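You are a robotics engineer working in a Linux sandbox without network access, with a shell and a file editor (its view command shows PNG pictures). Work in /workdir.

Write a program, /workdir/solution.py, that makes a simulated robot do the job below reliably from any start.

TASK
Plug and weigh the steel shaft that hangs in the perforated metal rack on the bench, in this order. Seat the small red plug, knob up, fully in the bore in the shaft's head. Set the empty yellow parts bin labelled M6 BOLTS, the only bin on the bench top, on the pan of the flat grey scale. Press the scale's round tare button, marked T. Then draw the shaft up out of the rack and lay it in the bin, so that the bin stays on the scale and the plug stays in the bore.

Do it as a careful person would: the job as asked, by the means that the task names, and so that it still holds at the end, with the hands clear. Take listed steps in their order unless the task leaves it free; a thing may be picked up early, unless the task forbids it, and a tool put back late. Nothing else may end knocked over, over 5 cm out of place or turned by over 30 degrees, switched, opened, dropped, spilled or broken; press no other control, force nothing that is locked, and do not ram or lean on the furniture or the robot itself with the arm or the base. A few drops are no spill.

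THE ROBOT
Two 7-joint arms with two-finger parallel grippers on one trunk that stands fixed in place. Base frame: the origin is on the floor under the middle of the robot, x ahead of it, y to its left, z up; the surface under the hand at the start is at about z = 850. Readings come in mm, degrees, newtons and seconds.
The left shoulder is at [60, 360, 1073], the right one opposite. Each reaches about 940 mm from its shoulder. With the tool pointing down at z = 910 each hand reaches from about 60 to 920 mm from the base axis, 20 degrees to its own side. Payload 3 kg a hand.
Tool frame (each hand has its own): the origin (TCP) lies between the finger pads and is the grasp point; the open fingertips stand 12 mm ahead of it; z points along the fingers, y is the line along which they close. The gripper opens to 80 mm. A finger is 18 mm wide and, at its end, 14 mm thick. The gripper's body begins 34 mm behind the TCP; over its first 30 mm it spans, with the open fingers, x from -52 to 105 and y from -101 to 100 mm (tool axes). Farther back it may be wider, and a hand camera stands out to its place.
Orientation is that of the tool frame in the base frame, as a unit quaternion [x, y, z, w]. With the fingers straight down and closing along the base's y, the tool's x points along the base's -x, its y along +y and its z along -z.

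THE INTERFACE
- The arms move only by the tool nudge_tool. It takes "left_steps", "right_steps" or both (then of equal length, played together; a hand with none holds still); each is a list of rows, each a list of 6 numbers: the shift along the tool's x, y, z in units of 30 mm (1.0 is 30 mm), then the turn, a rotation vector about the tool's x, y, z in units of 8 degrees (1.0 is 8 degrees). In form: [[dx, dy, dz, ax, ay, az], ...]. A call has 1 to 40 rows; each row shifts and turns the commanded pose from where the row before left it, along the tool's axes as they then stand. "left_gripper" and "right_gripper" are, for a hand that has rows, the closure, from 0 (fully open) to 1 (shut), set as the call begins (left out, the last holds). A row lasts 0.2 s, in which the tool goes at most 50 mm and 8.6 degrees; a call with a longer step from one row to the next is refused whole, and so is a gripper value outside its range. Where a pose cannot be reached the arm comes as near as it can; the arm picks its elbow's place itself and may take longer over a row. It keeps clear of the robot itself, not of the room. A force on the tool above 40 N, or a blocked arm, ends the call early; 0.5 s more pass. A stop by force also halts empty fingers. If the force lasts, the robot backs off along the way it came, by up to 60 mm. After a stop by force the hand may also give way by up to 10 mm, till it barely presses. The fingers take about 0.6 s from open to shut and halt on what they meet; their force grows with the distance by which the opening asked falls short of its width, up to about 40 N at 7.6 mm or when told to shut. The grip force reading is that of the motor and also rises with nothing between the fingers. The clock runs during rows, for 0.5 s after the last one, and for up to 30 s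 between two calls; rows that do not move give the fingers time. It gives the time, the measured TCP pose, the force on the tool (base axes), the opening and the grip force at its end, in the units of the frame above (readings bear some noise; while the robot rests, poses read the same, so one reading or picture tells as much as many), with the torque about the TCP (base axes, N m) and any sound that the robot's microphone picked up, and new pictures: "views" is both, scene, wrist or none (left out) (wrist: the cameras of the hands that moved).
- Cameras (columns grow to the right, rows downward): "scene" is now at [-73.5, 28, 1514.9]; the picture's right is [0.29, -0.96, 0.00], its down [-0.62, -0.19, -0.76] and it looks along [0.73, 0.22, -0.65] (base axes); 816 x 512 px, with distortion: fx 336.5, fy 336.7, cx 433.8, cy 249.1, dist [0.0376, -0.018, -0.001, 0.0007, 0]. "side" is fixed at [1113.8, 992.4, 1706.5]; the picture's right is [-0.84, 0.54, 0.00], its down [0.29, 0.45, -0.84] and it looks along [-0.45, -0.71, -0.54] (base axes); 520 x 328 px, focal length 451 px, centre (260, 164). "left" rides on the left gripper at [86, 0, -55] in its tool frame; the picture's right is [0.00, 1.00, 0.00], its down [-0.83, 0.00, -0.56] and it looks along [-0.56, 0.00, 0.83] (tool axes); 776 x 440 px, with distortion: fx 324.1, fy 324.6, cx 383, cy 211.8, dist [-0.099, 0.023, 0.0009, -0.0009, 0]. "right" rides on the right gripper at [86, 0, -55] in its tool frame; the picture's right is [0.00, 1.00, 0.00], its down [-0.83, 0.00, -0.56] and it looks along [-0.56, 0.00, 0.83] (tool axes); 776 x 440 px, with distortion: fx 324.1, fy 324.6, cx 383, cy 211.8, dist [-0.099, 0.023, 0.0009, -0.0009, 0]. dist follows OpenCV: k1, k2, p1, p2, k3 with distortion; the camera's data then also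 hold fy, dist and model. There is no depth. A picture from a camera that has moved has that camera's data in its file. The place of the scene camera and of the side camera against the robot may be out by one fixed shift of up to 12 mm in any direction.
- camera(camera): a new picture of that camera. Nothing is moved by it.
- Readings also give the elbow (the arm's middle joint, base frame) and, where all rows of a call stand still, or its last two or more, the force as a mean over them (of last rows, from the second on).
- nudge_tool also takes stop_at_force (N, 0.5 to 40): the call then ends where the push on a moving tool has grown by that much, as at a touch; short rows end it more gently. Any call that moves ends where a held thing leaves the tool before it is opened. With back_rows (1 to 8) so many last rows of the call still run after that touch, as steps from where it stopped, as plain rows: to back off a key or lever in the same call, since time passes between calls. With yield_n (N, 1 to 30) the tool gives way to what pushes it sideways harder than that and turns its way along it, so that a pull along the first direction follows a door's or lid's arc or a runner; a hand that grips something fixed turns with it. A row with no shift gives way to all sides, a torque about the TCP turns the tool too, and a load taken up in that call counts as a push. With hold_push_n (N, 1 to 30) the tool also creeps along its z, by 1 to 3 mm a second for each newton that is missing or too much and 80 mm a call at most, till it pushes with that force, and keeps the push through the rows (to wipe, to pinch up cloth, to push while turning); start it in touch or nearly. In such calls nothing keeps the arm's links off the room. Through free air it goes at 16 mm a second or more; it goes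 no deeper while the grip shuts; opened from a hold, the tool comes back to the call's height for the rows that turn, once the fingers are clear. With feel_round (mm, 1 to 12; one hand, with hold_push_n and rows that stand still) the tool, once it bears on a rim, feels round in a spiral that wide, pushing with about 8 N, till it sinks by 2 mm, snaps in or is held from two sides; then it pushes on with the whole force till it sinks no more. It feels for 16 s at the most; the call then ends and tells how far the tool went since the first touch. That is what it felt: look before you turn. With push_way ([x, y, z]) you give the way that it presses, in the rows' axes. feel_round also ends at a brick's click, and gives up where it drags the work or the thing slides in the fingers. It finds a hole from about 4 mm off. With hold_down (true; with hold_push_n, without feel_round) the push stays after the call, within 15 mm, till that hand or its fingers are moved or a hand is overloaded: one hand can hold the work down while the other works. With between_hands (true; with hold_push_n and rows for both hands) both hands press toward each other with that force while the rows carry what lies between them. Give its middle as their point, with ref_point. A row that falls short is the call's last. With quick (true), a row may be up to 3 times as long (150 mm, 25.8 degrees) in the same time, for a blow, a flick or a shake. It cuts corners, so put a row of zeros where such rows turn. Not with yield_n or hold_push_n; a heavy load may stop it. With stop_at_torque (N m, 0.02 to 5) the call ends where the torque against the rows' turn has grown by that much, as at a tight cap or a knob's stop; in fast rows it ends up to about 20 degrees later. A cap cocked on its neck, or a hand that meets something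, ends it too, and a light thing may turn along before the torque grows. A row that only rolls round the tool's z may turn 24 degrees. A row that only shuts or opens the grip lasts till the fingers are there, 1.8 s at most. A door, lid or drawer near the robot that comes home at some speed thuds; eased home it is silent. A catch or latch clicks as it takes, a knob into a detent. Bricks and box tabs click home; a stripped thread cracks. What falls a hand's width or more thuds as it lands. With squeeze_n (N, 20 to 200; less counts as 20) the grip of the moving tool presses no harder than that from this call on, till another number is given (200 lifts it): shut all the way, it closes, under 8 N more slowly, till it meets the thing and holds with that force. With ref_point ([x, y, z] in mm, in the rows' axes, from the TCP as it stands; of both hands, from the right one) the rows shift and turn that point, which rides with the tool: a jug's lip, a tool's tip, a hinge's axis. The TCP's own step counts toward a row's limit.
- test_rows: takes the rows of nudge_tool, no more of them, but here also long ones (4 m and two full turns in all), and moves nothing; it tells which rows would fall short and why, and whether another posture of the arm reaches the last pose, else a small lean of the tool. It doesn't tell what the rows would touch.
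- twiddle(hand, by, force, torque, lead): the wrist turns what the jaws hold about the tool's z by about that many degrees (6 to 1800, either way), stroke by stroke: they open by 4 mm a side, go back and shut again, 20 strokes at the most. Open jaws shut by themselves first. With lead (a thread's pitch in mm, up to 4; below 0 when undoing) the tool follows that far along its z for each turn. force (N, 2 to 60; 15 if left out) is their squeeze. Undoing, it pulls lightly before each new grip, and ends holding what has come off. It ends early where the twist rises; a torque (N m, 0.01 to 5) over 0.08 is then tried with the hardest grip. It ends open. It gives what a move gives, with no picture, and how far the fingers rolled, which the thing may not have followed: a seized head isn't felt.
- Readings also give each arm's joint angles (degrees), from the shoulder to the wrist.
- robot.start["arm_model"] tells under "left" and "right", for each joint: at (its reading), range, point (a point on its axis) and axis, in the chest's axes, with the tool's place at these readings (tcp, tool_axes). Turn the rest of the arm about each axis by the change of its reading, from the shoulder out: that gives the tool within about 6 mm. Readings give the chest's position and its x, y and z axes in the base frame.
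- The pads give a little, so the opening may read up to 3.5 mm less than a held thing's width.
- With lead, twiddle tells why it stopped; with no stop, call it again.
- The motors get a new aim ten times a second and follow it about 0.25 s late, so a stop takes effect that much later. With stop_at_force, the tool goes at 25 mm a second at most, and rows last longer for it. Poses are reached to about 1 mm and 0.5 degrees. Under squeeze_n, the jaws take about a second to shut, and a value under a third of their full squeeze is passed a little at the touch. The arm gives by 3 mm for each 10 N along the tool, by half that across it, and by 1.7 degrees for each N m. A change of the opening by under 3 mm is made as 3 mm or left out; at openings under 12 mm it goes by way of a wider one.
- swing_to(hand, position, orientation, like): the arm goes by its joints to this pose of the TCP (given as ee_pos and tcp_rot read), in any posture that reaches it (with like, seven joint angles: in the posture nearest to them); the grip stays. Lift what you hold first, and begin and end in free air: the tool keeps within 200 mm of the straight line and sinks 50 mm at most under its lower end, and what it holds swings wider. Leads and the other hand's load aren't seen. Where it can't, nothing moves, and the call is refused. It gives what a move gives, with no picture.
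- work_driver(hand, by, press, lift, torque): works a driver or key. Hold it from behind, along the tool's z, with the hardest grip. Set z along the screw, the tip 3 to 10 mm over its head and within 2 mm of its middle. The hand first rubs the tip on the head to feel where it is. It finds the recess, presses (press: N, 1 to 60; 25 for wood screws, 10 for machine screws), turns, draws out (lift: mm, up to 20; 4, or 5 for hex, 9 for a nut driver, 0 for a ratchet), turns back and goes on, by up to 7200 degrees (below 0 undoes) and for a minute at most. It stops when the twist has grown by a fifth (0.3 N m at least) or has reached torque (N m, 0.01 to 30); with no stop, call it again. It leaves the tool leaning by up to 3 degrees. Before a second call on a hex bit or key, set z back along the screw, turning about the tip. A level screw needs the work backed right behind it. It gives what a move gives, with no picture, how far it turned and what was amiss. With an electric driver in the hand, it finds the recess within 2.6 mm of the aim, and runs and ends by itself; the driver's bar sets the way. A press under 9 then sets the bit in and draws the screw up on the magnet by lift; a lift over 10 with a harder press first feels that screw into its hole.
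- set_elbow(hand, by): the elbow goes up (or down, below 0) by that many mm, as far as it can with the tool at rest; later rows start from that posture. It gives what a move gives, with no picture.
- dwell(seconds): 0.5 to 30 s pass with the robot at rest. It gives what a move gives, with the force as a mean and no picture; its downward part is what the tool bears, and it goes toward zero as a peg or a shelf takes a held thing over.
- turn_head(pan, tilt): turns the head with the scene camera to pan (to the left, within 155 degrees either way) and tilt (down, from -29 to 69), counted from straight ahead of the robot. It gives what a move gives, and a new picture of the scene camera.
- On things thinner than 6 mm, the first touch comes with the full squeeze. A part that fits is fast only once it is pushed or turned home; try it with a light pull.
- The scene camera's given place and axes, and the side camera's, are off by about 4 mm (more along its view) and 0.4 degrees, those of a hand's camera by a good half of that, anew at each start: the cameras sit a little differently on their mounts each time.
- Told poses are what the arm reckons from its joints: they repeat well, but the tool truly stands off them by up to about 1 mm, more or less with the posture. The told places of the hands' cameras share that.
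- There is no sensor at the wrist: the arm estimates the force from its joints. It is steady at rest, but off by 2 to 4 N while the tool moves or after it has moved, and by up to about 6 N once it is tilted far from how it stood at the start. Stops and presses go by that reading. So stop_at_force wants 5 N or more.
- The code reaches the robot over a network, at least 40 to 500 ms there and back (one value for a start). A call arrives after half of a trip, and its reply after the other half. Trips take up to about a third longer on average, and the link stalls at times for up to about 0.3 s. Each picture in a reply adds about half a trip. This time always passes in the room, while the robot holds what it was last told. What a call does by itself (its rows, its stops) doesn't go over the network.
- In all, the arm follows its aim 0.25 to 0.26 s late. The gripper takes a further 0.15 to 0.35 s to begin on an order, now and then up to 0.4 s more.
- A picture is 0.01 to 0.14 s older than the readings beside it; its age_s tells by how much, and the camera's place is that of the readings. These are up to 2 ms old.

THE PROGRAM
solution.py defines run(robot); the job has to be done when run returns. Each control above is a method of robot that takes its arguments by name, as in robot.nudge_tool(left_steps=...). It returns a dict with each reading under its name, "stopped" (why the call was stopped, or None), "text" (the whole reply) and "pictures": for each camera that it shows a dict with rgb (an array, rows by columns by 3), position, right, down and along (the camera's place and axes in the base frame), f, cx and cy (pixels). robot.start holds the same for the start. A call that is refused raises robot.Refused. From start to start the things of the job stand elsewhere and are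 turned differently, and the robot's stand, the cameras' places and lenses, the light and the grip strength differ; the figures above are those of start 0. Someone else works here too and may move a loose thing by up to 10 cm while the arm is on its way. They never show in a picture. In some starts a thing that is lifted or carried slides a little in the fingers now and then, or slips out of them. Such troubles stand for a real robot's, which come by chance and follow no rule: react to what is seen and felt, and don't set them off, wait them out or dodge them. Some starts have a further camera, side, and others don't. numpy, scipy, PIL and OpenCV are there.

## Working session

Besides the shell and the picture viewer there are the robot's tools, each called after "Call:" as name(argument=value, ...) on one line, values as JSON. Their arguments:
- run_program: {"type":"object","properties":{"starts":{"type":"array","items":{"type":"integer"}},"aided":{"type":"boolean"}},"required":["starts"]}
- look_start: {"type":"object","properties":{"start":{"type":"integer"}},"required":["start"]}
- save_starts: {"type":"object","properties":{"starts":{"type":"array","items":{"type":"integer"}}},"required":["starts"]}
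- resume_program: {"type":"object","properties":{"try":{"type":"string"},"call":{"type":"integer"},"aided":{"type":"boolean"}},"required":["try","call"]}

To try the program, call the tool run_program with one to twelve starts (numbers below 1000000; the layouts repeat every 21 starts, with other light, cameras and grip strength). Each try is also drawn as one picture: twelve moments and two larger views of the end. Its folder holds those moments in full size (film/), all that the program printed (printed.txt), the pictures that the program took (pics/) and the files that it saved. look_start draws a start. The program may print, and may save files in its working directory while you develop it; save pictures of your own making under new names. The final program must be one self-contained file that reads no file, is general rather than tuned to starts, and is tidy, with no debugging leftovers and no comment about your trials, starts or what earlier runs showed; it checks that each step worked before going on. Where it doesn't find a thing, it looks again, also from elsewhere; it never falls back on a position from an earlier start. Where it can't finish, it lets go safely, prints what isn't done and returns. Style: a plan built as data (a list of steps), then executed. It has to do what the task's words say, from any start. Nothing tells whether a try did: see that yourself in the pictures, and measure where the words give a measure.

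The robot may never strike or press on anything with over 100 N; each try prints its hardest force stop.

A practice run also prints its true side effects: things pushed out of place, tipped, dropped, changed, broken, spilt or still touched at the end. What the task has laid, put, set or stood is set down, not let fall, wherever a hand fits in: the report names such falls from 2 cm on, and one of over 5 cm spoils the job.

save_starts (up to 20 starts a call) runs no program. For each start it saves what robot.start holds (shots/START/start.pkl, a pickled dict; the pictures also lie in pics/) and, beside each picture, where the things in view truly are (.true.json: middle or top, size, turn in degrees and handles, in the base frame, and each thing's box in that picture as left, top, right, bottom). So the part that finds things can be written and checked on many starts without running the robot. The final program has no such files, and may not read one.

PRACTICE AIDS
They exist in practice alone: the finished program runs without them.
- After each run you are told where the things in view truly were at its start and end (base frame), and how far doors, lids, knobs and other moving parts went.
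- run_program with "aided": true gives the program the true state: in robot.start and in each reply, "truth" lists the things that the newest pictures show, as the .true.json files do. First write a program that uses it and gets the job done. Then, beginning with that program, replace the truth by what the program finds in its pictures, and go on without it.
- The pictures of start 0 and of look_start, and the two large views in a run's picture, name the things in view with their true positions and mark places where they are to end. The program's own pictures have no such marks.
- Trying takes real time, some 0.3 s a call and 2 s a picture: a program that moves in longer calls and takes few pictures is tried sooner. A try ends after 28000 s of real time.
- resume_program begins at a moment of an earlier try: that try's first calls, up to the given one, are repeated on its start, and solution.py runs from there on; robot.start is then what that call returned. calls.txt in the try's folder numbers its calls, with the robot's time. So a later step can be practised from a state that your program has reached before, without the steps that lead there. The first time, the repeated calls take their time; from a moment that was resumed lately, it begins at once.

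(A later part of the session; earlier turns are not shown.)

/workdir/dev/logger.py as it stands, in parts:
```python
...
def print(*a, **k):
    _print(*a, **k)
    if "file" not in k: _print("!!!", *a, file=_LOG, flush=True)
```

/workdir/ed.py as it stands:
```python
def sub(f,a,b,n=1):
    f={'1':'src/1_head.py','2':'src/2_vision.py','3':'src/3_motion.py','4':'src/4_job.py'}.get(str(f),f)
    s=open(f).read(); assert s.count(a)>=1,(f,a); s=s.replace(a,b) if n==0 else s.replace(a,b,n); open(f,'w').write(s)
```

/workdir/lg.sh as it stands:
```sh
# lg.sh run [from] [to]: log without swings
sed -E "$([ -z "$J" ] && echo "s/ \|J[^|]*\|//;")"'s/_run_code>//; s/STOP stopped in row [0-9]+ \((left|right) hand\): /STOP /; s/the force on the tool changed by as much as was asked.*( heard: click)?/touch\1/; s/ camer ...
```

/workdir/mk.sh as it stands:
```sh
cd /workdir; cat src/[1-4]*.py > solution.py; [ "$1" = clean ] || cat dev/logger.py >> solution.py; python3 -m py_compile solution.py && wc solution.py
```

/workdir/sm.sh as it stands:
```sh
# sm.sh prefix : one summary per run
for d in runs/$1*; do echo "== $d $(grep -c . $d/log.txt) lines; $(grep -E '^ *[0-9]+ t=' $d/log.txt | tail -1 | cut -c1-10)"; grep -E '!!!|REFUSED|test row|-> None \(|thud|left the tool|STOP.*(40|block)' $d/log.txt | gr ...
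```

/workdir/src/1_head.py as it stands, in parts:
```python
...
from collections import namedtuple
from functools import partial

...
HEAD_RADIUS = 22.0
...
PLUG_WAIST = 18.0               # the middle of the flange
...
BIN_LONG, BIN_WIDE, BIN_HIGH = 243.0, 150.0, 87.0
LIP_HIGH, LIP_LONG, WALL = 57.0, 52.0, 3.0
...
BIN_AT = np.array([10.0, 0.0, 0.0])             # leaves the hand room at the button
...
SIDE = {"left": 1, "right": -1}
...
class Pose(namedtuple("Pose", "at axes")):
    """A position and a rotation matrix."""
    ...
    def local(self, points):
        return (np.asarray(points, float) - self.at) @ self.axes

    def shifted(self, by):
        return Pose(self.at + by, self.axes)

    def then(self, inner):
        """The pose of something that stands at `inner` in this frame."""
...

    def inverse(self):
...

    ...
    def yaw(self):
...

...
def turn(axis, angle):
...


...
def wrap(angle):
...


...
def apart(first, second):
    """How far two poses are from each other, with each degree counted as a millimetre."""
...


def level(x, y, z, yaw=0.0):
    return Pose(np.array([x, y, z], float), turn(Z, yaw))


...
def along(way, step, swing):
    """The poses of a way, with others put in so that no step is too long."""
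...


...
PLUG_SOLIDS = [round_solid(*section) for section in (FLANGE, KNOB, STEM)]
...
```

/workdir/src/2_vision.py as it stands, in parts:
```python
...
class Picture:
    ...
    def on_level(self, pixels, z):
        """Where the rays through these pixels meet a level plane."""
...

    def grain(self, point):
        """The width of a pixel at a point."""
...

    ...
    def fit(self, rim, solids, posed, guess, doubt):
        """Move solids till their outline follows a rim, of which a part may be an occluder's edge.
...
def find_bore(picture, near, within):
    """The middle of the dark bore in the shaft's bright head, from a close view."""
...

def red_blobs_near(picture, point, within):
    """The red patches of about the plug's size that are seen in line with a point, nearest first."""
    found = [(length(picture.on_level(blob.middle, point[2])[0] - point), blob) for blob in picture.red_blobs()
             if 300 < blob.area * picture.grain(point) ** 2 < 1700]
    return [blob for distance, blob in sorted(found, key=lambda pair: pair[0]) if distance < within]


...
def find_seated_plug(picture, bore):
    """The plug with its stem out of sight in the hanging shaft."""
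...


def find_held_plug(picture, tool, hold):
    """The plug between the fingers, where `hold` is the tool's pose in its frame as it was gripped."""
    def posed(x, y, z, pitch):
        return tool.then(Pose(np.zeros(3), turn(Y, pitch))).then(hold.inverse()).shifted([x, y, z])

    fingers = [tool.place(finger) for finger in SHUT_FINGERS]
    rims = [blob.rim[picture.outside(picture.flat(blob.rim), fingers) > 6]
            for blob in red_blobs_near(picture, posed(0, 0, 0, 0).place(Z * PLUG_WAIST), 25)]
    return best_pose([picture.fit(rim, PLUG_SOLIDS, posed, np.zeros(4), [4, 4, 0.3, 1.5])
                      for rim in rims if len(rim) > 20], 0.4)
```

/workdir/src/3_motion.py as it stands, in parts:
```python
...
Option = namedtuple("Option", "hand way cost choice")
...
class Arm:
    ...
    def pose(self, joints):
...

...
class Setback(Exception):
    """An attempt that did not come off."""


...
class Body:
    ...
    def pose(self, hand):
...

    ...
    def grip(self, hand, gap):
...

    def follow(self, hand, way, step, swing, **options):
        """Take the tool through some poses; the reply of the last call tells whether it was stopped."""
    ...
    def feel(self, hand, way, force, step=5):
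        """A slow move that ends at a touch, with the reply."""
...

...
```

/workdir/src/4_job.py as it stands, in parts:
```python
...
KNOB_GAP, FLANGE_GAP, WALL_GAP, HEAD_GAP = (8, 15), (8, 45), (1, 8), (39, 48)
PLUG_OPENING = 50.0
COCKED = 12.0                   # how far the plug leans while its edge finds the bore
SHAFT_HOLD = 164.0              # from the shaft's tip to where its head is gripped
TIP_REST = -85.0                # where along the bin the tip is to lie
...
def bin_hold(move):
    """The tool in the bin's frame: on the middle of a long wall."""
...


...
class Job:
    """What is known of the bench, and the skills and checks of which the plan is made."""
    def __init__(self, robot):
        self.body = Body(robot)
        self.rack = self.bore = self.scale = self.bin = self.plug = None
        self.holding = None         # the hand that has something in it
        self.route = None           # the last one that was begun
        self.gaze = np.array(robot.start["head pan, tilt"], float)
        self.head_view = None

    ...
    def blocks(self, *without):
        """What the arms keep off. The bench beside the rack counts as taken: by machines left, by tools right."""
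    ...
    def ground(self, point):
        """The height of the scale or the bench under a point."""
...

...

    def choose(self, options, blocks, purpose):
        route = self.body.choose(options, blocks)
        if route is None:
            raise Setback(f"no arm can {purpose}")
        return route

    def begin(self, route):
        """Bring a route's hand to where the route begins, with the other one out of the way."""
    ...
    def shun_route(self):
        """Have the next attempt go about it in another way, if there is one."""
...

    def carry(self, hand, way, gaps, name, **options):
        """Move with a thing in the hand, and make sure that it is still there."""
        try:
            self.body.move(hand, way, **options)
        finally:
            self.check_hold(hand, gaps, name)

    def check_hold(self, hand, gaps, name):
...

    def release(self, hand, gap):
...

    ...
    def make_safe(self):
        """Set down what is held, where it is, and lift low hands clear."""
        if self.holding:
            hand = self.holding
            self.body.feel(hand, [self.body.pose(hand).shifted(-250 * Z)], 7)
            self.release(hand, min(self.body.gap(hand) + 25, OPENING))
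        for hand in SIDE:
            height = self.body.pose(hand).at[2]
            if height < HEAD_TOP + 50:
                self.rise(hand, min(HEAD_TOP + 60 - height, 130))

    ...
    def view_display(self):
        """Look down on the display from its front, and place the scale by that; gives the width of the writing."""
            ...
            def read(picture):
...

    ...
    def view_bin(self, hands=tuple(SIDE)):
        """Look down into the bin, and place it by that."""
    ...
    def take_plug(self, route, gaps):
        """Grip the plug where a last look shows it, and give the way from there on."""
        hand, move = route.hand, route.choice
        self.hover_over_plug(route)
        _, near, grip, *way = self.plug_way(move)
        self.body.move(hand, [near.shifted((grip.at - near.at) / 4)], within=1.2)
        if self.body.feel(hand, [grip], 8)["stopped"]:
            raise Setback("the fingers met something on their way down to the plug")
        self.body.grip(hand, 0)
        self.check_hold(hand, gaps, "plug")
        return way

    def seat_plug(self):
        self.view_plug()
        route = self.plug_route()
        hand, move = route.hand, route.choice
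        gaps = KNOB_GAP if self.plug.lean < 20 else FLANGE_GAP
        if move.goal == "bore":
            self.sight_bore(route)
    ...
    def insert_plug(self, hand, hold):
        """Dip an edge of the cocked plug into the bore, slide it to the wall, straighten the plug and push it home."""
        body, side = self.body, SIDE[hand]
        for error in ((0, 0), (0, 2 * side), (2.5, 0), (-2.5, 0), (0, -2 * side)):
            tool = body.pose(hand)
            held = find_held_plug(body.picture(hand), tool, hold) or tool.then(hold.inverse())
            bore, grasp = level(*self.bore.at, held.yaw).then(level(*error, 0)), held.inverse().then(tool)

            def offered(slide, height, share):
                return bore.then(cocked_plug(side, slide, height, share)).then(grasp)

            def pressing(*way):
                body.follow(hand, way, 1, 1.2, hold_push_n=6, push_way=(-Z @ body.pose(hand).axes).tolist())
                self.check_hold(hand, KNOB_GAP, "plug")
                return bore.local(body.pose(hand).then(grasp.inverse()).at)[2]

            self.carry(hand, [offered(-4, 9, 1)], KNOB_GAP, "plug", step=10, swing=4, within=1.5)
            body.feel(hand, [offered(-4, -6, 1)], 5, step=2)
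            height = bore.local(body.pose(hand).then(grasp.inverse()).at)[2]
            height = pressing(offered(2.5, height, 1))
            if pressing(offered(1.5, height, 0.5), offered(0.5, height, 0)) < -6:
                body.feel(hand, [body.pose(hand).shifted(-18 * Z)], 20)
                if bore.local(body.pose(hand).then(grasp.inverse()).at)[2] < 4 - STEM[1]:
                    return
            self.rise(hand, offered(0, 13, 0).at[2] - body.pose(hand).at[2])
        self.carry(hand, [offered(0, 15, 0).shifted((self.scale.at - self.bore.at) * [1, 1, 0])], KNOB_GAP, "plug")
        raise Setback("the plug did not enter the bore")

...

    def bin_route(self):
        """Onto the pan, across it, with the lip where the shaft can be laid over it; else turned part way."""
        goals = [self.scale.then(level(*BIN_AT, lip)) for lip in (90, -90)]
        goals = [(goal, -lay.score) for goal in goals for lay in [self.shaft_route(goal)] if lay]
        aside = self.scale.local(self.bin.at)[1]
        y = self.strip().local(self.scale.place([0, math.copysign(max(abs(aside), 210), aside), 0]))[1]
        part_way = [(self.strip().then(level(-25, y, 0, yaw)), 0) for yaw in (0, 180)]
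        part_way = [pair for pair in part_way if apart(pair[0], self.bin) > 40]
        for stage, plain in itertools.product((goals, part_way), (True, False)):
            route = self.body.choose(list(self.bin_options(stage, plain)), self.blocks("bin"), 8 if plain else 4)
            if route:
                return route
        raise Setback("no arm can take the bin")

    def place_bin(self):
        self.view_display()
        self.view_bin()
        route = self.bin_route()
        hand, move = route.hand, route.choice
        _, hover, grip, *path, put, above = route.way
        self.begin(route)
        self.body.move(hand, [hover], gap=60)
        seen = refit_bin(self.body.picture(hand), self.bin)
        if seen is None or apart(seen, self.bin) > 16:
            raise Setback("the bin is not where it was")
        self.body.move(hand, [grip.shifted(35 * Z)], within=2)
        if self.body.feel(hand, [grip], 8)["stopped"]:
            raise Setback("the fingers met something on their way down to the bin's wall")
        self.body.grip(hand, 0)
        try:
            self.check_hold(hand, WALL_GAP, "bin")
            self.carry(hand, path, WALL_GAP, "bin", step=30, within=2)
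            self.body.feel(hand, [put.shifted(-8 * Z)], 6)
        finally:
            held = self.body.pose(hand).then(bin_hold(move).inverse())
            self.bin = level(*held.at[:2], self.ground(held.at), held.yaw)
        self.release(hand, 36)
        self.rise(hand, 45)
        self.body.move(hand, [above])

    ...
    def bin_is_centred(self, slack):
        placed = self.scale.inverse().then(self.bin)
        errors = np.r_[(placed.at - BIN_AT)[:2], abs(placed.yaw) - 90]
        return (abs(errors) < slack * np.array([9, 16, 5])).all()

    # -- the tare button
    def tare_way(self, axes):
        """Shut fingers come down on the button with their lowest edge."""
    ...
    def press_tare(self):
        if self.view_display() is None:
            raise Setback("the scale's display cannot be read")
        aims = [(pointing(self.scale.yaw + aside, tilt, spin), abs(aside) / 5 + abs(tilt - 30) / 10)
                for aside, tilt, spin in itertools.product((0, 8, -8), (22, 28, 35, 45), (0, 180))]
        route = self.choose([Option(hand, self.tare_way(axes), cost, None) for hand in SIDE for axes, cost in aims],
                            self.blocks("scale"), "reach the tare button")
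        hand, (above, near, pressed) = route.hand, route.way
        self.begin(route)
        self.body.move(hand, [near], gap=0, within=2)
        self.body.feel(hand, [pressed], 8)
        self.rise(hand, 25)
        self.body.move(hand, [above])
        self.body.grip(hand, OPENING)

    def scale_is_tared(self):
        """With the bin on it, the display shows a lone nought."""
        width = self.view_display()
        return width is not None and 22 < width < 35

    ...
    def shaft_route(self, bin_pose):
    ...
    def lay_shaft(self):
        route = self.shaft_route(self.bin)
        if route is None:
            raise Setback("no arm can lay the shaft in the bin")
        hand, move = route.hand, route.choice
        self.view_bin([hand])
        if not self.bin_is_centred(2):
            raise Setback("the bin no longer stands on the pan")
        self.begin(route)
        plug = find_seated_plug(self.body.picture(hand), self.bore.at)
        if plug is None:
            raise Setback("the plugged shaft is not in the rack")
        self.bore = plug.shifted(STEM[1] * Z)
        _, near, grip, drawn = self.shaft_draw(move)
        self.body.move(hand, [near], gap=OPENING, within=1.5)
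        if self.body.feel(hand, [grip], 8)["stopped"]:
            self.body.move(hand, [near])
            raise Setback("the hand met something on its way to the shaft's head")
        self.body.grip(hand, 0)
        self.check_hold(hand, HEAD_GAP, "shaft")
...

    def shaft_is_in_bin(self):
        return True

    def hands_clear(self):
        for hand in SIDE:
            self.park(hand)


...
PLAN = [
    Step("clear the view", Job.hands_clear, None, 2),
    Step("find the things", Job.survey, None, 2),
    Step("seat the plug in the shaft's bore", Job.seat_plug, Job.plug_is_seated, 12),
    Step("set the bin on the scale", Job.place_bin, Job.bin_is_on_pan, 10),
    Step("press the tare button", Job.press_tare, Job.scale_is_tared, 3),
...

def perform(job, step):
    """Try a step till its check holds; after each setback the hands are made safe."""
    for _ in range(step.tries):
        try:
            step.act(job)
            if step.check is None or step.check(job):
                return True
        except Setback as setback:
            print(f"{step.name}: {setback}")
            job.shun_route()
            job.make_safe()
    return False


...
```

View /workdir/v/m.png

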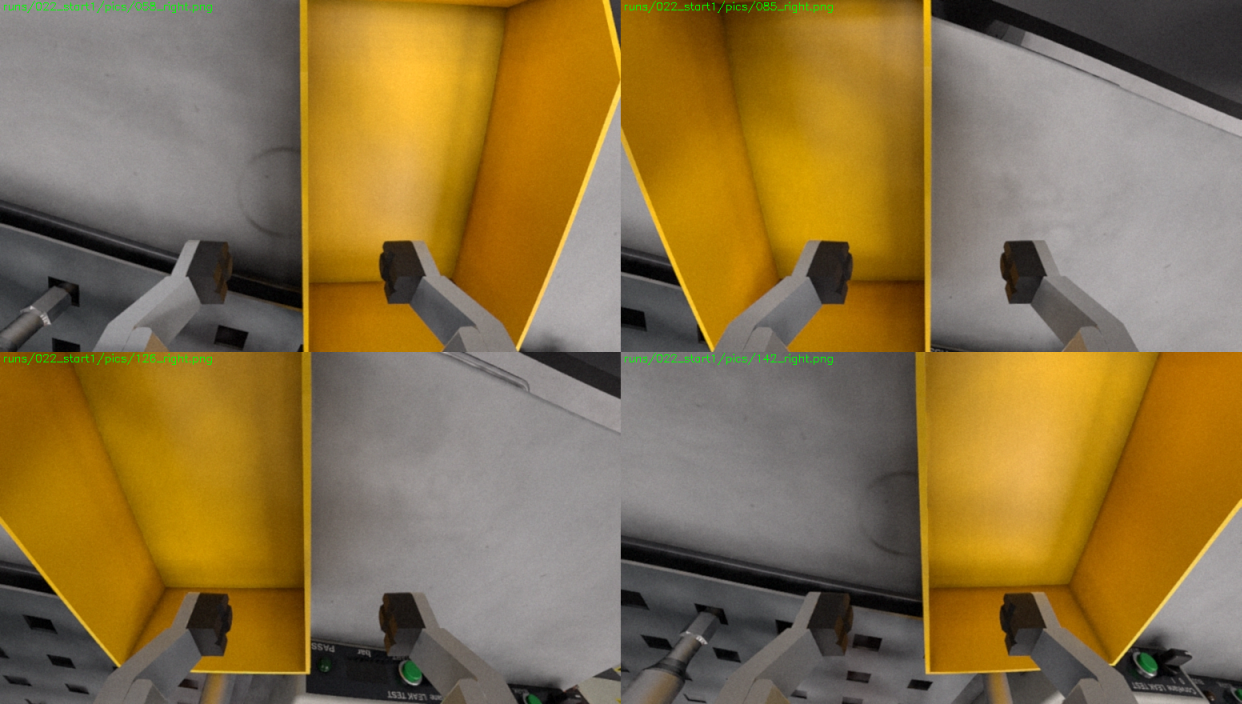

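```bash
cd /workdir && cp -r src src_bak1 && cat > /tmp/e.py <<'EOF'
from ed import sub
sub(3,'''    """An attempt that did not come off."""
''','''    """An attempt that did not come off; `undone` is the act of an earlier step that has to be done again."""

    def __init__(self, reason, undone=None):
        super().__init__(reason)
        self.undone = undone
''')
sub(4,'''        self.route = None           # the last one that was begun
''','''        self.trail = []             # the way by which that thing has come
        self.route = None           # the last one that was begun
''')
sub(4,'''    def carry(self, hand, way, gaps, name, **options):
        """Move with a thing in the hand, and make sure that it is still there."""
        try:''','''    def grasp(self, hand, gaps, name):
        self.body.grip(hand, 0)
        self.trail = [self.body.pose(hand)]
        self.check_hold(hand, gaps, name)

    def carry(self, hand, way, gaps, name, **options):
        """Move with a thing in the hand, and make sure that it is still there."""
        self.trail += way
        try:''')
sub(4,'''        """Set down what is held, where it is, and lift low hands clear."""
        if self.holding:
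            hand = self.holding
            self.body.feel(hand, [self.body.pose(hand).shifted(-250 * Z)], 7)
''','''        """Put what is held back the way it came, and lift low hands clear."""
        if self.holding:
            hand, trail = self.holding, along(self.trail, 25, 6)
            reached = np.argmin([apart(pose, self.body.pose(hand)) for pose in trail])
            self.body.follow(hand, trail[reached:0:-1], 25, 8)
            self.body.feel(hand, [trail[0].shifted(-4 * Z)], 7)
''')
sub(4,'''        self.body.grip(hand, 0)
        self.check_hold(hand, gaps, "plug")
        return way''','''        self.grasp(hand, gaps, "plug")
        return way''')
sub(4,'''        self.carry(hand, [offered(0, 15, 0).shifted((self.scale.at - self.bore.at) * [1, 1, 0])], KNOB_GAP, "plug")
''','')
sub(4,'''        if seen is None or apart(seen, self.bin) > 16:
''','''        if seen is None or not within(seen, self.bin, (40, 12, 6)):
''')
sub(4,'''        self.body.grip(hand, 0)
        try:
            self.check_hold(hand, WALL_GAP, "bin")
            self.carry(hand, path, WALL_GAP, "bin", step=30, within=2)
            self.body.feel(hand, [put.shifted(-8 * Z)], 6)
        finally:
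            held = self.body.pose(hand).then(bin_hold(move).inverse())
            self.bin = level(*held.at[:2], self.ground(held.at), held.yaw)
        self.release(hand, 36)
''','''        self.grasp(hand, WALL_GAP, "bin")
        try:
            self.carry(hand, path, WALL_GAP, "bin", step=30, within=2)
            self.body.feel(hand, [put.shifted(-8 * Z)], 6)
            self.release(hand, 36)
        finally:
            if not self.holding:
                left = self.body.pose(hand).then(bin_hold(move).inverse())
                self.bin = level(*left.at[:2], self.ground(left.at), left.yaw)
''')
sub(4,'''        placed = self.scale.inverse().then(self.bin)
        errors = np.r_[(placed.at - BIN_AT)[:2], abs(placed.yaw) - 90]
        return (abs(errors) < slack * np.array([9, 16, 5])).all()
''','''        return any(close_to(self.bin, goal, slack * np.array([16, 9, 5])) for goal in self.bin_goals())
''')
sub(4,'''not within(seen''','''not close_to(seen''')
sub(4,'''    def bin_route(self):
        """Onto the pan, across it, with the lip where the shaft can be laid over it; else turned part way."""
        goals = [self.scale.then(level(*BIN_AT, lip)) for lip in (90, -90)]
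        goals = [(goal, -lay.score) for goal in goals for lay in [self.shaft_route(goal)] if lay]
''','''    def bin_goals(self):
        return [self.scale.then(level(*BIN_AT, lip)) for lip in (90, -90)]

    def bin_route(self):
        """Onto the pan, across it, with the lip where the shaft can be laid over it; else turned part way."""
        goals = [(goal, -lay.score) for goal in self.bin_goals() for lay in [self.shaft_route(goal)] if lay]
''')
sub(1,'''def level(x, y, z, yaw=0.0):''','''def close_to(pose, goal, limits):
    """Whether a level pose is off from a goal by less than the limits: along the goal's x, its y, and in yaw."""
    return (abs(np.r_[goal.local(pose.at)[:2], wrap(pose.yaw - goal.yaw)]) < limits).all()


def level(x, y, z, yaw=0.0):''')
sub(4,'''            raise Setback("the scale's display cannot be read")
''','''            raise Setback("the scale's display cannot be read")
        if not self.bin_is_centred(1.6):
            raise Setback("the bin does not stand on the pan", Job.place_bin)
''')
sub(4,'''        route = self.choose([Option(hand, self.tare_way(axes), cost, None) for hand in SIDE for axes, cost in aims],
                            self.blocks("scale"), "reach the tare button")
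''','''        options = [Option(hand, self.tare_way(axes), cost, None) for hand in SIDE for axes, cost in aims]
        route = self.body.choose(options, self.blocks("scale"))
        if route is None:
            raise Setback("the bin leaves no room at the tare button", Job.place_bin)
''')
sub(4,'''    def choose(self, options, blocks, purpose):
        route = self.body.choose(options, blocks)
        if route is None:
            raise Setback(f"no arm can {purpose}")
        return route

''','')
sub(4,'''            raise Setback("no arm can lay the shaft in the bin")''','''            raise Setback("no arm can lay the shaft in the bin where it stands", Job.place_bin)''')
sub(4,'''            raise Setback("the bin no longer stands on the pan")
        self.begin(route)
        plug = find_seated_plug(self.body.picture(hand), self.bore.at)
        if plug is None:
''','''            raise Setback("the bin no longer stands on the pan", Job.place_bin)
        self.begin(route)
        picture = self.body.picture(hand)
        plug = find_seated_plug(picture, self.bore.at)
        if plug is None and find_bore(picture, self.bore.at, 20):
            raise Setback("the plug is no longer in the bore", Job.seat_plug)
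        if plug is None:
''')
sub(4,'''        self.body.grip(hand, 0)
        self.check_hold(hand, HEAD_GAP, "shaft")
''','''        self.grasp(hand, HEAD_GAP, "shaft")
''')
sub(4,'''    def shaft_is_in_bin(self):
        return True
''','''    def shaft_is_in_bin(self):
        """The plug lies in the bin with its stem out of sight, and the bin, still on the pan, is weighed as loaded."""
        self.view_bin()
        plug = find_laid_plug(self.body.picture(self.route.hand), self.bin)
        width = self.view_display()
        return plug is not None and self.bin_is_centred(3) and width is not None and width > NOUGHT_WIDTH[1]
''')
sub(4,'''        return width is not None and 22 < width < 35''','''        return width is not None and NOUGHT_WIDTH[0] < width < NOUGHT_WIDTH[1]''')
sub(4,'''PLUG_OPENING = 50.0
''','''PLUG_OPENING = 50.0
NOUGHT_WIDTH = (22, 35)         # of "0 g" on the display
''')
sub(2,'''def find_held_plug(''','''def find_laid_plug(picture, bin_pose):
    """The plug with its stem out of sight in the shaft that lies along the bin."""
    def posed(x, y, z, yaw):
        return level(x, y, z, yaw).then(Pose(np.zeros(3), turn(Y, 86))).then(level(0, 0, -PLUG_WAIST))

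    middle = bin_pose.at + (WALL + HEAD_RADIUS) * Z
    for blob in red_blobs_near(picture, middle, BIN_LONG / 2, least=120):
        guess = [*picture.on_level(blob.middle, middle[2])[0], bin_pose.yaw]
        seated, loose = (picture.fit(blob.rim, solids, posed, guess, [8, 8, 2, 20]) for solids in (PLUG_SOLIDS[:2], PLUG_SOLIDS))
        if seated.share > max(loose.share, 0.6):
            return seated.pose
    return None


def find_held_plug(''')
sub(2,'''def red_blobs_near(picture, point, within):''','''def red_blobs_near(picture, point, within, least=300):''')
sub(2,'''             if 300 < blob.area * picture.grain(point) ** 2 < 1700]''','''             if least < blob.area * picture.grain(point) ** 2 < 1700]''')
s=open('src/4_job.py').read()
i=s.index('def perform(job, step):')
s=s[:i]+'''def attempt(job, index):
    """Try a step once, and give the one to go on with: the next, the same again or one that has come undone."""
    step = PLAN[index]
    try:
        step.act(job)
        return index + 1 if step.check is None or step.check(job) else index
    except Setback as setback:
        print(f"{step.name}: {setback}")
        job.shun_route()
        job.make_safe()
        return [other.act for other in PLAN].index(setback.undone or step.act)


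def run(robot):
    job, index = Job(robot), 0
    tries = [step.tries for step in PLAN]
    while index < len(PLAN) and tries[index]:
        tries[index] -= 1
        index = attempt(job, index)
    if index < len(PLAN):
        with suppress(Setback):
            job.hands_clear()
        print("Not done:", "; ".join(step.name for step in PLAN[index:-1]) or PLAN[-1].name)
    else:
        print("Done.")
'''
open('src/4_job.py','w').write(s)
sub(1,'from functools import partial','from contextlib import suppress\nfrom functools import partial')
EOF
python3 -c "import sys; sys.path.insert(0,'.'); exec(open('/tmp/e.py').read())" && sh mk.sh
```

```text
 1524  9098 76124 solution.py
```

Call:
run_program(starts=[15])

```text
start 15: the program ran to its end; ended at 247 s after 123 calls; force stops 0; side effects: none; picture: runs/023_start15/film.png
truly, at the start (base frame, mm): red bore plug middle [378.0, -870.0, 867.0], turned -86.0 degrees; shaft bore at A4 top [550.0, -368.0, 999.0], turned -90.0 degrees; yellow parts bin middle [381.0, -145.0, 893.0], turned -170.0 degrees; kitchen scale pan top [373.0, -580.0, 868.0], turned -90.0 degrees; kitchen scale tare button middle [269.0, -635.0, 869.0], slid to -0.0 (shut 0.0, open 2.0); steel shaft middle [550.0, -368.0, 948.0], turned -16.0 degrees; clamp wedge bolt middle [720.0, -10.0, 1138.0], slid to 0.0 (shut 0.0, open 72.0); red sealing clamp middle [791.0, 100.0, 1232.0], turned to 100.0 degrees (shut 0.0, open 100.0); leak tester start button middle [510.0, 128.0, 886.0], slid to -0.0 (shut 0.0, open 4.0); laser marker door middle [590.0, 359.0, 1061.0], turned to 0.0 degrees (shut 0.0, open 115.0); leak tester power switch middle [507.0, 177.0, 879.0], turned to 0.0 degrees (shut 0.0, open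 90.0); kitchen scale middle [355.0, -580.0, 859.0], turned -90.0 degrees
truly, at the end (base frame, mm): red bore plug middle [367.0, -487.0, 899.0], turned 3.0 degrees; shaft bore at A4 top [367.0, -528.0, 895.0], turned -11.0 degrees; yellow parts bin middle [382.0, -583.0, 911.0], turned 179.0 degrees; kitchen scale pan top [373.0, -580.0, 868.0], turned -90.0 degrees; kitchen scale tare button middle [269.0, -635.0, 869.0], slid to -0.0 (shut 0.0, open 2.0); steel shaft middle [367.0, -579.0, 890.0], turned 1.0 degrees
truly, parts that move: kitchen scale tare button slides from 0 (shut) to 2 (open) mm: -0 at the start, -0 to 1.6 on the way, -0 at the end; clamp wedge bolt slides from 0 (shut) to 72 (open) mm: 0 at the start, 0 to 0 on the way, 0 at the end; red sealing clamp turns from 0 (shut) to 100 (open) degrees: 100 at the start, 100 to 100 on the way, 100 at the end; leak tester start button slides from 0 (shut) to 4 (open) mm: -0 at the start, -0 to -0 on the way, -0 at the end; laser marker door turns from 0 (shut) to 115 (open) degrees: 0 at the start, 0 to 0 on the way, 0 at the end; leak tester power switch turns from 0 (shut) to 90 (open) degrees: 0 at the start, 0 to 0 on the way, 0 at the end; right bench drawer slides from 0 (shut) to 340 (open) mm: 0 at the start, 0 to 0 on the way, 0 at the end; left bench drawer slides from 0 (shut) to 340 (open) mm: 0 at the start, 0 to 0 on the way, 0 at the end
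set the bin on the scale: the bin is not in the hand
lay the shaft in the bin: the shaft is not in the hand
Done.
```

```bash
cd /workdir && sh lg.sh 023_start15 85 125; sh sm.sh 023
```

```text
 85 t=175 attempt>press_tare>rise r [ 267.3 -633.3  907.8] F[-2.  -1.4  0.7] g0.0
 86 t=176 attempt>press_tare>move r [ 257.1 -632.1  996.8] F[-1.9 -1.  -1.4] g0.0
 87 t=179 attempt>press_tare>grip r [ 257.  -632.4  996.6] F[-1.5 -1.1 -0.4] g80.1
 90 t=183 close_up>inspect>picture 'right'}
      find_scale -> [ 370.3 -577.1  868. ] yaw 0.4 (0.7s)
      text_width -> 28.0 (0.0s)
      choose(114) -> ('right', 7, 'azimuth=29 spin=180 early=1') (0.7s)
 92 t=187 close_up>inspect>picture 'right'}
        share 0.92/0.65
      find_bin -> [ 380.4 -580.2  868. ] yaw 89.1 (0.1s)
 94 t=190 lay_shaft>begin>can_follow test ok
 95 t=190 attempt>lay_shaft>picture 'right'}
        share 0.98/0.6
      find_seated_plug -> [ 554.3 -367.  1021.5] yaw 0.0 (0.1s)
 96 t=192 attempt>lay_shaft>move r [ 525.6 -382.2 1040. ] F[-1.9 -3.1  0.4] g80.1
 97 t=195 attempt>lay_shaft>feel r [ 552.1 -368.1 1021.4] F[-2.  -2.5  0. ] g80.1
 98 t=197 lay_shaft>grasp>grip r [ 551.9 -368.  1021.5] F[-1.6  0.   0.2] g43.4
 99 t=198 lay_shaft>carry>move r [ 552.7 -369.2 1128.5] F[-2.7 -1.5 -0.6] g0.0 STOP the held thing left the tool; the commanded pose is now the measured one
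!!! lay the shaft in the bin: the shaft is not in the hand
      choose(108) -> ('right', 5, 'azimuth=44 spin=180 early=0') (0.7s)
101 t=203 close_up>inspect>picture 'right'}
        share 0.92/0.65
      find_bin -> [ 380.2 -580.4  868. ] yaw 89.0 (0.1s)
103 t=207 lay_shaft>begin>can_follow test ok
104 t=207 attempt>lay_shaft>picture 'right'}
        share 0.97/0.6
      find_seated_plug -> [ 554.7 -365.4 1021.5] yaw 0.0 (0.1s)
105 t=209 attempt>lay_shaft>move r [ 531.1 -387.5 1039. ] F[-2.1 -0.9  1.2] g79.8
106 t=212 attempt>lay_shaft>feel r [ 552.8 -367.5 1022.3] F[-2.  -2.8  0.3] g79.8
107 t=214 lay_shaft>grasp>grip r [ 552.5 -367.2 1022.6] F[-2.3 -0.9  1. ] g43.4
108 t=216 lay_shaft>carry>move r [ 552.5 -367.1 1169.4] F[-1.3 -2.5 -9.7] g43.0
109 t=219 lay_shaft>carry>move r [ 368.3 -656.1 1065. ] F[-1.5 -1.6 -8.6] g43.0
110 t=220 lay_shaft>carry>move r [ 366.4 -675.5 1047.1] F[-1.8 -0.6 -9.8] g43.0
111 t=222 attempt>lay_shaft>feel r [ 366.6 -675.4 1036. ] F[ 0.6 -2.1 -8.7] g43.0 STOP touch
112 t=228 lay_shaft>carry>move r [ 370.  -513.4  941.1] F[-1.4  0.2 -3.1] g43.0
113 t=231 attempt>lay_shaft>feel r [ 371.2 -505.3  913.9] F[-0.5  0.2 -4.4] g43.0 STOP touch
114 t=233 lay_shaft>release>grip r [ 371.3 -505.3  913.6] F[-1.  -0.2  0.6] g56.3
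115 t=235 attempt>lay_shaft>rise r [ 371.  -504.9  973.2] F[-1.4 -0.1 -1.1] g56.3
116 t=236 attempt>lay_shaft>rise r [ 371.8 -504.8 1073.1] F[-0.6  1.2 -1.1] g56.3
118 t=238 close_up>inspect>picture 'right'}
        share 0.89/0.65
      find_bin -> [ 383.1 -581.4  868. ] yaw 89.3 (0.1s)
119 t=238 attempt>shaft_is_in_bin>picture 'right'}
      find_laid_plug -> [ 367.3 -502.5  891.3] yaw 89.2 lean 86.0 (0.1s)
121 t=242 close_up>inspect>picture 'right'}
      find_scale -> [ 370.3 -577.1  868. ] yaw 0.4 (0.7s)
      text_width -> 48.0 (0.0s)
!!! Done.
== runs/023_start15 183 lines; 123 t=247 
 51 t=102 place_bin>carry>move r [ 279.4 -128.4 989.5] g0.0 STOP stopped in row 8 (right hand): the held thing left the tool; the commanded pose is now the measured one
!!! set the bin on the scale: the bin is not in the hand
 99 t=198 lay_shaft>carry>move r [ 552.7 -369.2 1128.5] g0.0 STOP stopped in row 4 (right hand): the held thing left the tool; the commanded pose is now the measured one
!!! lay the shaft in the bin: the shaft is not in the hand
```

Call:
run_program(starts=[0,2,3,4,8,10,11,12])

```text
start 0: the program ran to its end; ended at 353 s after 172 calls; force stops 0; side effects: none; picture: runs/024_start0/film.png
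truly, at the start (base frame, mm): red bore plug middle [637.0, -281.0, 867.0], turned -26.0 degrees; shaft bore at A4 top [800.0, 182.0, 999.0], turned -90.0 degrees; yellow parts bin middle [603.0, 329.0, 893.0], turned 172.0 degrees; kitchen scale pan top [623.0, -30.0, 868.0], turned -90.0 degrees; kitchen scale tare button middle [519.0, -85.0, 869.0], slid to -0.0 (shut 0.0, open 2.0); steel shaft middle [800.0, 182.0, 948.0], turned -16.0 degrees; kitchen scale middle [605.0, -30.0, 859.0], turned -90.0 degrees
truly, at the end (base frame, mm): red bore plug middle [622.0, 62.0, 899.0], turned 87.0 degrees; shaft bore at A4 top [622.0, 21.0, 895.0], turned -2.0 degrees; yellow parts bin middle [630.0, -31.0, 911.0], turned 180.0 degrees; kitchen scale pan top [623.0, -30.0, 868.0], turned -90.0 degrees; kitchen scale tare button middle [519.0, -85.0, 869.0], slid to -0.0 (shut 0.0, open 2.0); steel shaft middle [623.0, -30.0, 889.0], turned 10.0 degrees
truly, parts that move: kitchen scale tare button slides from 0 (shut) to 2 (open) mm: -0 at the start, -0 to 1.5 on the way, -0 at the end; clamp wedge bolt slides from 0 (shut) to 72 (open) mm: 0 at the start, 0 to 0 on the way, 0 at the end; right bench drawer slides from 0 (shut) to 340 (open) mm: 0 at the start, 0 to 0 on the way, 0 at the end; left bench drawer slides from 0 (shut) to 340 (open) mm: 0 at the start, 0 to 0 on the way, 0 at the end; leak tester start button slides from 0 (shut) to 4 (open) mm: -0 at the start, -0 to -0 on the way, -0 at the end
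seat the plug in the shaft's bore: the plug did not enter the bore
lay the shaft in the bin: the plugged shaft is not in the rack
lay the shaft in the bin: the plugged shaft is not in the rack
lay the shaft in the bin: the plugged shaft is not in the rack
Not done: lay the shaft in the bin

start 2: the program ran to its end; ended at 237 s after 129 calls; force stops 1, the hardest at 40 N; side effects: none; picture: runs/024_start2/film.png
truly, at the start (base frame, mm): red bore plug middle [495.0, -231.0, 867.0], turned 2.0 degrees; shaft bore at A4 top [650.0, 232.0, 999.0], turned -90.0 degrees; yellow parts bin middle [455.0, 274.0, 893.0], turned -3.0 degrees; kitchen scale pan top [473.0, 20.0, 868.0], turned -90.0 degrees; kitchen scale tare button middle [369.0, -35.0, 869.0], slid to -0.0 (shut 0.0, open 2.0); steel shaft middle [650.0, 232.0, 948.0], turned -16.0 degrees; kitchen scale middle [455.0, 20.0, 859.0], turned -90.0 degrees
truly, at the end (base frame, mm): red bore plug middle [458.0, -73.0, 899.0], turned -8.0 degrees; shaft bore at A4 top [459.0, -32.0, 895.0], turned -175.0 degrees; yellow parts bin middle [481.0, 25.0, 911.0], turned 1.0 degrees; kitchen scale pan top [473.0, 20.0, 868.0], turned -90.0 degrees; kitchen scale tare button middle [369.0, -35.0, 869.0], slid to -0.0 (shut 0.0, open 2.0); steel shaft middle [461.0, 19.0, 889.0], turned -12.0 degrees
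truly, parts that move: kitchen scale tare button slides from 0 (shut) to 2 (open) mm: -0 at the start, -0 to 1.2 on the way, -0 at the end; clamp wedge bolt slides from 0 (shut) to 72 (open) mm: 0 at the start, 0 to 0 on the way, 0 at the end; right bench drawer slides from 0 (shut) to 340 (open) mm: 0 at the start, 0 to 0 on the way, 0 at the end; left bench drawer slides from 0 (shut) to 340 (open) mm: 0 at the start, 0 to 0 on the way, 0 at the end
lay the shaft in the bin: the shaft is not in the hand
lay the shaft in the bin: the plugged shaft is not in the rack
lay the shaft in the bin: the plugged shaft is not in the rack
Not done: lay the shaft in the bin

start 3: the program ran to its end; ended at 255 s after 123 calls; force stops 0; side effects: none; picture: runs/024_start3/film.png
truly, at the start (base frame, mm): red bore plug middle [509.0, -323.0, 867.0], turned -33.0 degrees; shaft bore at A4 top [700.0, 282.0, 999.0], turned -90.0 degrees; yellow parts bin middle [522.0, 392.0, 893.0], turned 25.0 degrees; kitchen scale pan top [523.0, 70.0, 868.0], turned -90.0 degrees; kitchen scale tare button middle [419.0, 15.0, 869.0], slid to -0.0 (shut 0.0, open 2.0); steel shaft middle [700.0, 282.0, 948.0], turned -16.0 degrees
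truly, at the end (base frame, mm): red bore plug middle [528.0, -24.0, 899.0], turned -166.0 degrees; shaft bore at A4 top [528.0, 17.0, 895.0], turned 178.0 degrees; yellow parts bin middle [533.0, 72.0, 911.0], turned 0.0 degrees; kitchen scale pan top [523.0, 70.0, 868.0], turned -90.0 degrees; kitchen scale tare button middle [419.0, 15.0, 869.0], slid to -0.0 (shut 0.0, open 2.0); steel shaft middle [527.0, 68.0, 889.0], turned -170.0 degrees
truly, parts that move: kitchen scale tare button slides from 0 (shut) to 2 (open) mm: -0 at the start, -0 to 1.7 on the way, -0 at the end; clamp wedge bolt slides from 0 (shut) to 72 (open) mm: 0 at the start, 0 to 0 on the way, 0 at the end; right bench drawer slides from 0 (shut) to 340 (open) mm: 0 at the start, 0 to 0 on the way, 0 at the end; left bench drawer slides from 0 (shut) to 340 (open) mm: 0 at the start, 0 to 0 on the way, 0 at the end
lay the shaft in the bin: the plugged shaft is not in the rack
lay the shaft in the bin: the plugged shaft is not in the rack
lay the shaft in the bin: the plugged shaft is not in the rack
Not done: lay the shaft in the bin

start 4: the program ran to its end; ended at 283 s after 143 calls; force stops 0; side effects: none; picture: runs/024_start4/film.png
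truly, at the start (base frame, mm): red bore plug middle [766.0, -382.0, 867.0], turned -24.0 degrees; shaft bore at A4 top [900.0, 182.0, 999.0], turned -90.0 degrees; yellow parts bin middle [663.0, 310.0, 893.0], turned 5.0 degrees; kitchen scale pan top [723.0, -30.0, 868.0], turned -90.0 degrees; kitchen scale tare button middle [619.0, -85.0, 869.0], slid to -0.0 (shut 0.0, open 2.0); steel shaft middle [900.0, 182.0, 948.0], turned -16.0 degrees
truly, at the end (base frame, mm): red bore plug middle [725.0, 60.0, 899.0], turned 131.0 degrees; shaft bore at A4 top [725.0, 19.0, 895.0], turned -1.0 degrees; yellow parts bin middle [734.0, -34.0, 911.0], turned -179.0 degrees; kitchen scale pan top [723.0, -30.0, 868.0], turned -90.0 degrees; kitchen scale tare button middle [619.0, -85.0, 869.0], slid to -0.0 (shut 0.0, open 2.0); steel shaft middle [726.0, -31.0, 889.0], turned 10.0 degrees
truly, parts that move: kitchen scale tare button slides from 0 (shut) to 2 (open) mm: -0 at the start, -0 to 1.5 on the way, -0 at the end; clamp wedge bolt slides from 0 (shut) to 72 (open) mm: 0 at the start, 0 to 0 on the way, 0 at the end; right bench drawer slides from 0 (shut) to 340 (open) mm: 0 at the start, 0 to 0 on the way, 0 at the end; left bench drawer slides from 0 (shut) to 340 (open) mm: 0 at the start, 0 to 0 on the way, 0 at the end; leak tester start button slides from 0 (shut) to 4 (open) mm: -0 at the start, -0 to -0 on the way, -0 at the end; leak tester power switch turns from 0 (shut) to 90 (open) degrees: 0 at the start, 0 to 0 on the way, 0 at the end
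lay the shaft in the bin: the plugged shaft is not in the rack
lay the shaft in the bin: the plugged shaft is not in the rack
lay the shaft in the bin: the plugged shaft is not in the rack
Not done: lay the shaft in the bin

start 8: the program ran to its end; ended at 199 s after 107 calls; force stops 0; side effects: none; picture: runs/024_start8/film.png
truly, at the start (base frame, mm): red bore plug middle [506.0, -214.0, 867.0], turned -104.0 degrees; shaft bore at A4 top [800.0, 282.0, 999.0], turned -90.0 degrees; yellow parts bin middle [609.0, 309.0, 893.0], turned -152.0 degrees; kitchen scale pan top [623.0, 70.0, 868.0], turned -90.0 degrees; kitchen scale tare button middle [519.0, 15.0, 869.0], slid to -0.0 (shut 0.0, open 2.0); steel shaft middle [800.0, 282.0, 948.0], turned -16.0 degrees; kitchen scale middle [605.0, 70.0, 859.0], turned -90.0 degrees
truly, at the end (base frame, mm): red bore plug middle [619.0, 164.0, 899.0], turned -3.0 degrees; shaft bore at A4 top [620.0, 123.0, 895.0], turned 0.0 degrees; yellow parts bin middle [635.0, 72.0, 911.0], turned -179.0 degrees; kitchen scale pan top [623.0, 70.0, 868.0], turned -90.0 degrees; kitchen scale tare button middle [519.0, 15.0, 869.0], slid to -0.0 (shut 0.0, open 2.0); steel shaft middle [622.0, 73.0, 889.0], turned 11.0 degrees
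truly, parts that move: kitchen scale tare button slides from 0 (shut) to 2 (open) mm: -0 at the start, -0 to 1.6 on the way, -0 at the end; clamp wedge bolt slides from 0 (shut) to 72 (open) mm: 0 at the start, 0 to 0 on the way, 0 at the end; right bench drawer slides from 0 (shut) to 340 (open) mm: 0 at the start, 0 to 0 on the way, 0 at the end
Done.

start 10: the program ran to its end; ended at 198 s after 98 calls; force stops 0; side effects: none; picture: runs/024_start10/film.png
truly, at the start (base frame, mm): red bore plug middle [445.0, -156.0, 867.0], turned -141.0 degrees; shaft bore at A4 top [750.0, 232.0, 999.0], turned -90.0 degrees; yellow parts bin middle [572.0, 330.0, 893.0], turned 180.0 degrees; kitchen scale pan top [573.0, 20.0, 868.0], turned -90.0 degrees; kitchen scale tare button middle [469.0, -35.0, 869.0], slid to -0.0 (shut 0.0, open 2.0); steel shaft middle [750.0, 232.0, 948.0], turned -16.0 degrees; kitchen scale middle [555.0, 20.0, 859.0], turned -90.0 degrees
truly, at the end (base frame, mm): red bore plug middle [580.0, 112.0, 899.0], turned -169.0 degrees; shaft bore at A4 top [579.0, 71.0, 895.0], turned -12.0 degrees; yellow parts bin middle [586.0, 16.0, 911.0], turned -180.0 degrees; kitchen scale pan top [573.0, 20.0, 868.0], turned -90.0 degrees; kitchen scale tare button middle [469.0, -35.0, 869.0], slid to -0.0 (shut 0.0, open 2.0); steel shaft middle [579.0, 21.0, 890.0], turned 0.0 degrees
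truly, parts that move: kitchen scale tare button slides from 0 (shut) to 2 (open) mm: -0 at the start, -0 to 1.6 on the way, -0 at the end; clamp wedge bolt slides from 0 (shut) to 72 (open) mm: 0 at the start, 0 to 0 on the way, 0 at the end; right bench drawer slides from 0 (shut) to 340 (open) mm: 0 at the start, 0 to 0 on the way, 0 at the end; left bench drawer slides from 0 (shut) to 340 (open) mm: 0 at the start, 0 to 0 on the way, 0 at the end
Done.

start 11: the program ran to its end; ended at 237 s after 120 calls; force stops 0; side effects: none; picture: runs/024_start11/film.png
truly, at the start (base frame, mm): red bore plug middle [641.0, -707.0, 867.0], turned -22.0 degrees; shaft bore at A4 top [750.0, -168.0, 999.0], turned -90.0 degrees; yellow parts bin middle [575.0, 42.0, 893.0], turned -169.0 degrees; kitchen scale pan top [573.0, -380.0, 868.0], turned -90.0 degrees; kitchen scale tare button middle [469.0, -435.0, 869.0], slid to -0.0 (shut 0.0, open 2.0); steel shaft middle [750.0, -168.0, 948.0], turned -16.0 degrees; kitchen scale middle [555.0, -380.0, 859.0], turned -90.0 degrees
truly, at the end (base frame, mm): red bore plug middle [749.0, -167.0, 1039.0], turned 25.0 degrees; shaft bore at A4 top [749.0, -167.0, 999.0], turned -88.0 degrees; yellow parts bin middle [584.0, -377.0, 911.0], turned -179.0 degrees; kitchen scale pan top [573.0, -380.0, 868.0], turned -90.0 degrees; kitchen scale tare button middle [469.0, -435.0, 869.0], slid to -0.0 (shut 0.0, open 2.0); steel shaft middle [749.0, -167.0, 948.0], turned -14.0 degrees
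truly, parts that move: kitchen scale tare button slides from 0 (shut) to 2 (open) mm: -0 at the start, -0 to 1.7 on the way, -0 at the end; right bench drawer slides from 0 (shut) to 340 (open) mm: 0 at the start, 0 to 0 on the way, 0 at the end; clamp wedge bolt slides from 0 (shut) to 72 (open) mm: 0 at the start, 0 to 0 on the way, 0 at the end; leak tester start button slides from 0 (shut) to 4 (open) mm: -0 at the start, -0 to -0 on the way, -0 at the end; left bench drawer slides from 0 (shut) to 340 (open) mm: 0 at the start, 0 to 0 on the way, 0 at the end; leak tester power switch turns from 0 (shut) to 90 (open) degrees: 0 at the start, 0 to 0 on the way, 0 at the end
lay the shaft in the bin: the plugged shaft is not in the rack
lay the shaft in the bin: the plugged shaft is not in the rack
lay the shaft in the bin: the plugged shaft is not in the rack
lay the shaft in the bin: the plugged shaft is not in the rack
Not done: lay the shaft in the bin

start 12: the program ran to its end; ended at 183 s after 107 calls; force stops 0; side effects: none; picture: runs/024_start12/film.png
truly, at the start (base frame, mm): red bore plug middle [648.0, -243.0, 867.0], turned 110.0 degrees; shaft bore at A4 top [750.0, 332.0, 999.0], turned -90.0 degrees; yellow parts bin middle [538.0, 532.0, 893.0], turned -47.0 degrees; kitchen scale pan top [573.0, 120.0, 868.0], turned -90.0 degrees; kitchen scale tare button middle [469.0, 65.0, 869.0], slid to -0.0 (shut 0.0, open 2.0); steel shaft middle [750.0, 332.0, 948.0], turned -16.0 degrees; kitchen scale middle [555.0, 120.0, 859.0], turned -90.0 degrees
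truly, at the end (base frame, mm): red bore plug middle [750.0, 332.0, 1039.0], turned 103.0 degrees; shaft bore at A4 top [750.0, 332.0, 999.0], turned -89.0 degrees; yellow parts bin middle [583.0, 117.0, 911.0], turned 0.0 degrees; kitchen scale pan top [573.0, 120.0, 868.0], turned -90.0 degrees; kitchen scale tare button middle [469.0, 65.0, 869.0], slid to -0.0 (shut 0.0, open 2.0); steel shaft middle [750.0, 332.0, 948.0], turned -15.0 degrees
truly, parts that move: kitchen scale tare button slides from 0 (shut) to 2 (open) mm: -0 at the start, -0 to 1.5 on the way, -0 at the end; clamp wedge bolt slides from 0 (shut) to 72 (open) mm: 0 at the start, 0 to 0 on the way, 0 at the end; right bench drawer slides from 0 (shut) to 340 (open) mm: 0 at the start, 0 to 0 on the way, 0 at the end; leak tester start button slides from 0 (shut) to 4 (open) mm: -0 at the start, -0 to -0 on the way, -0 at the end; left bench drawer slides from 0 (shut) to 340 (open) mm: 0 at the start, 0 to 0 on the way, 0 at the end; leak tester power switch turns from 0 (shut) to 90 (open) degrees: 0 at the start, 0 to 0 on the way, 0 at the end
lay the shaft in the bin: the plugged shaft is not in the rack
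lay the shaft in the bin: the plugged shaft is not in the rack
lay the shaft in the bin: the plugged shaft is not in the rack
lay the shaft in the bin: the plugged shaft is not in the rack
Not done: lay the shaft in the bin
```

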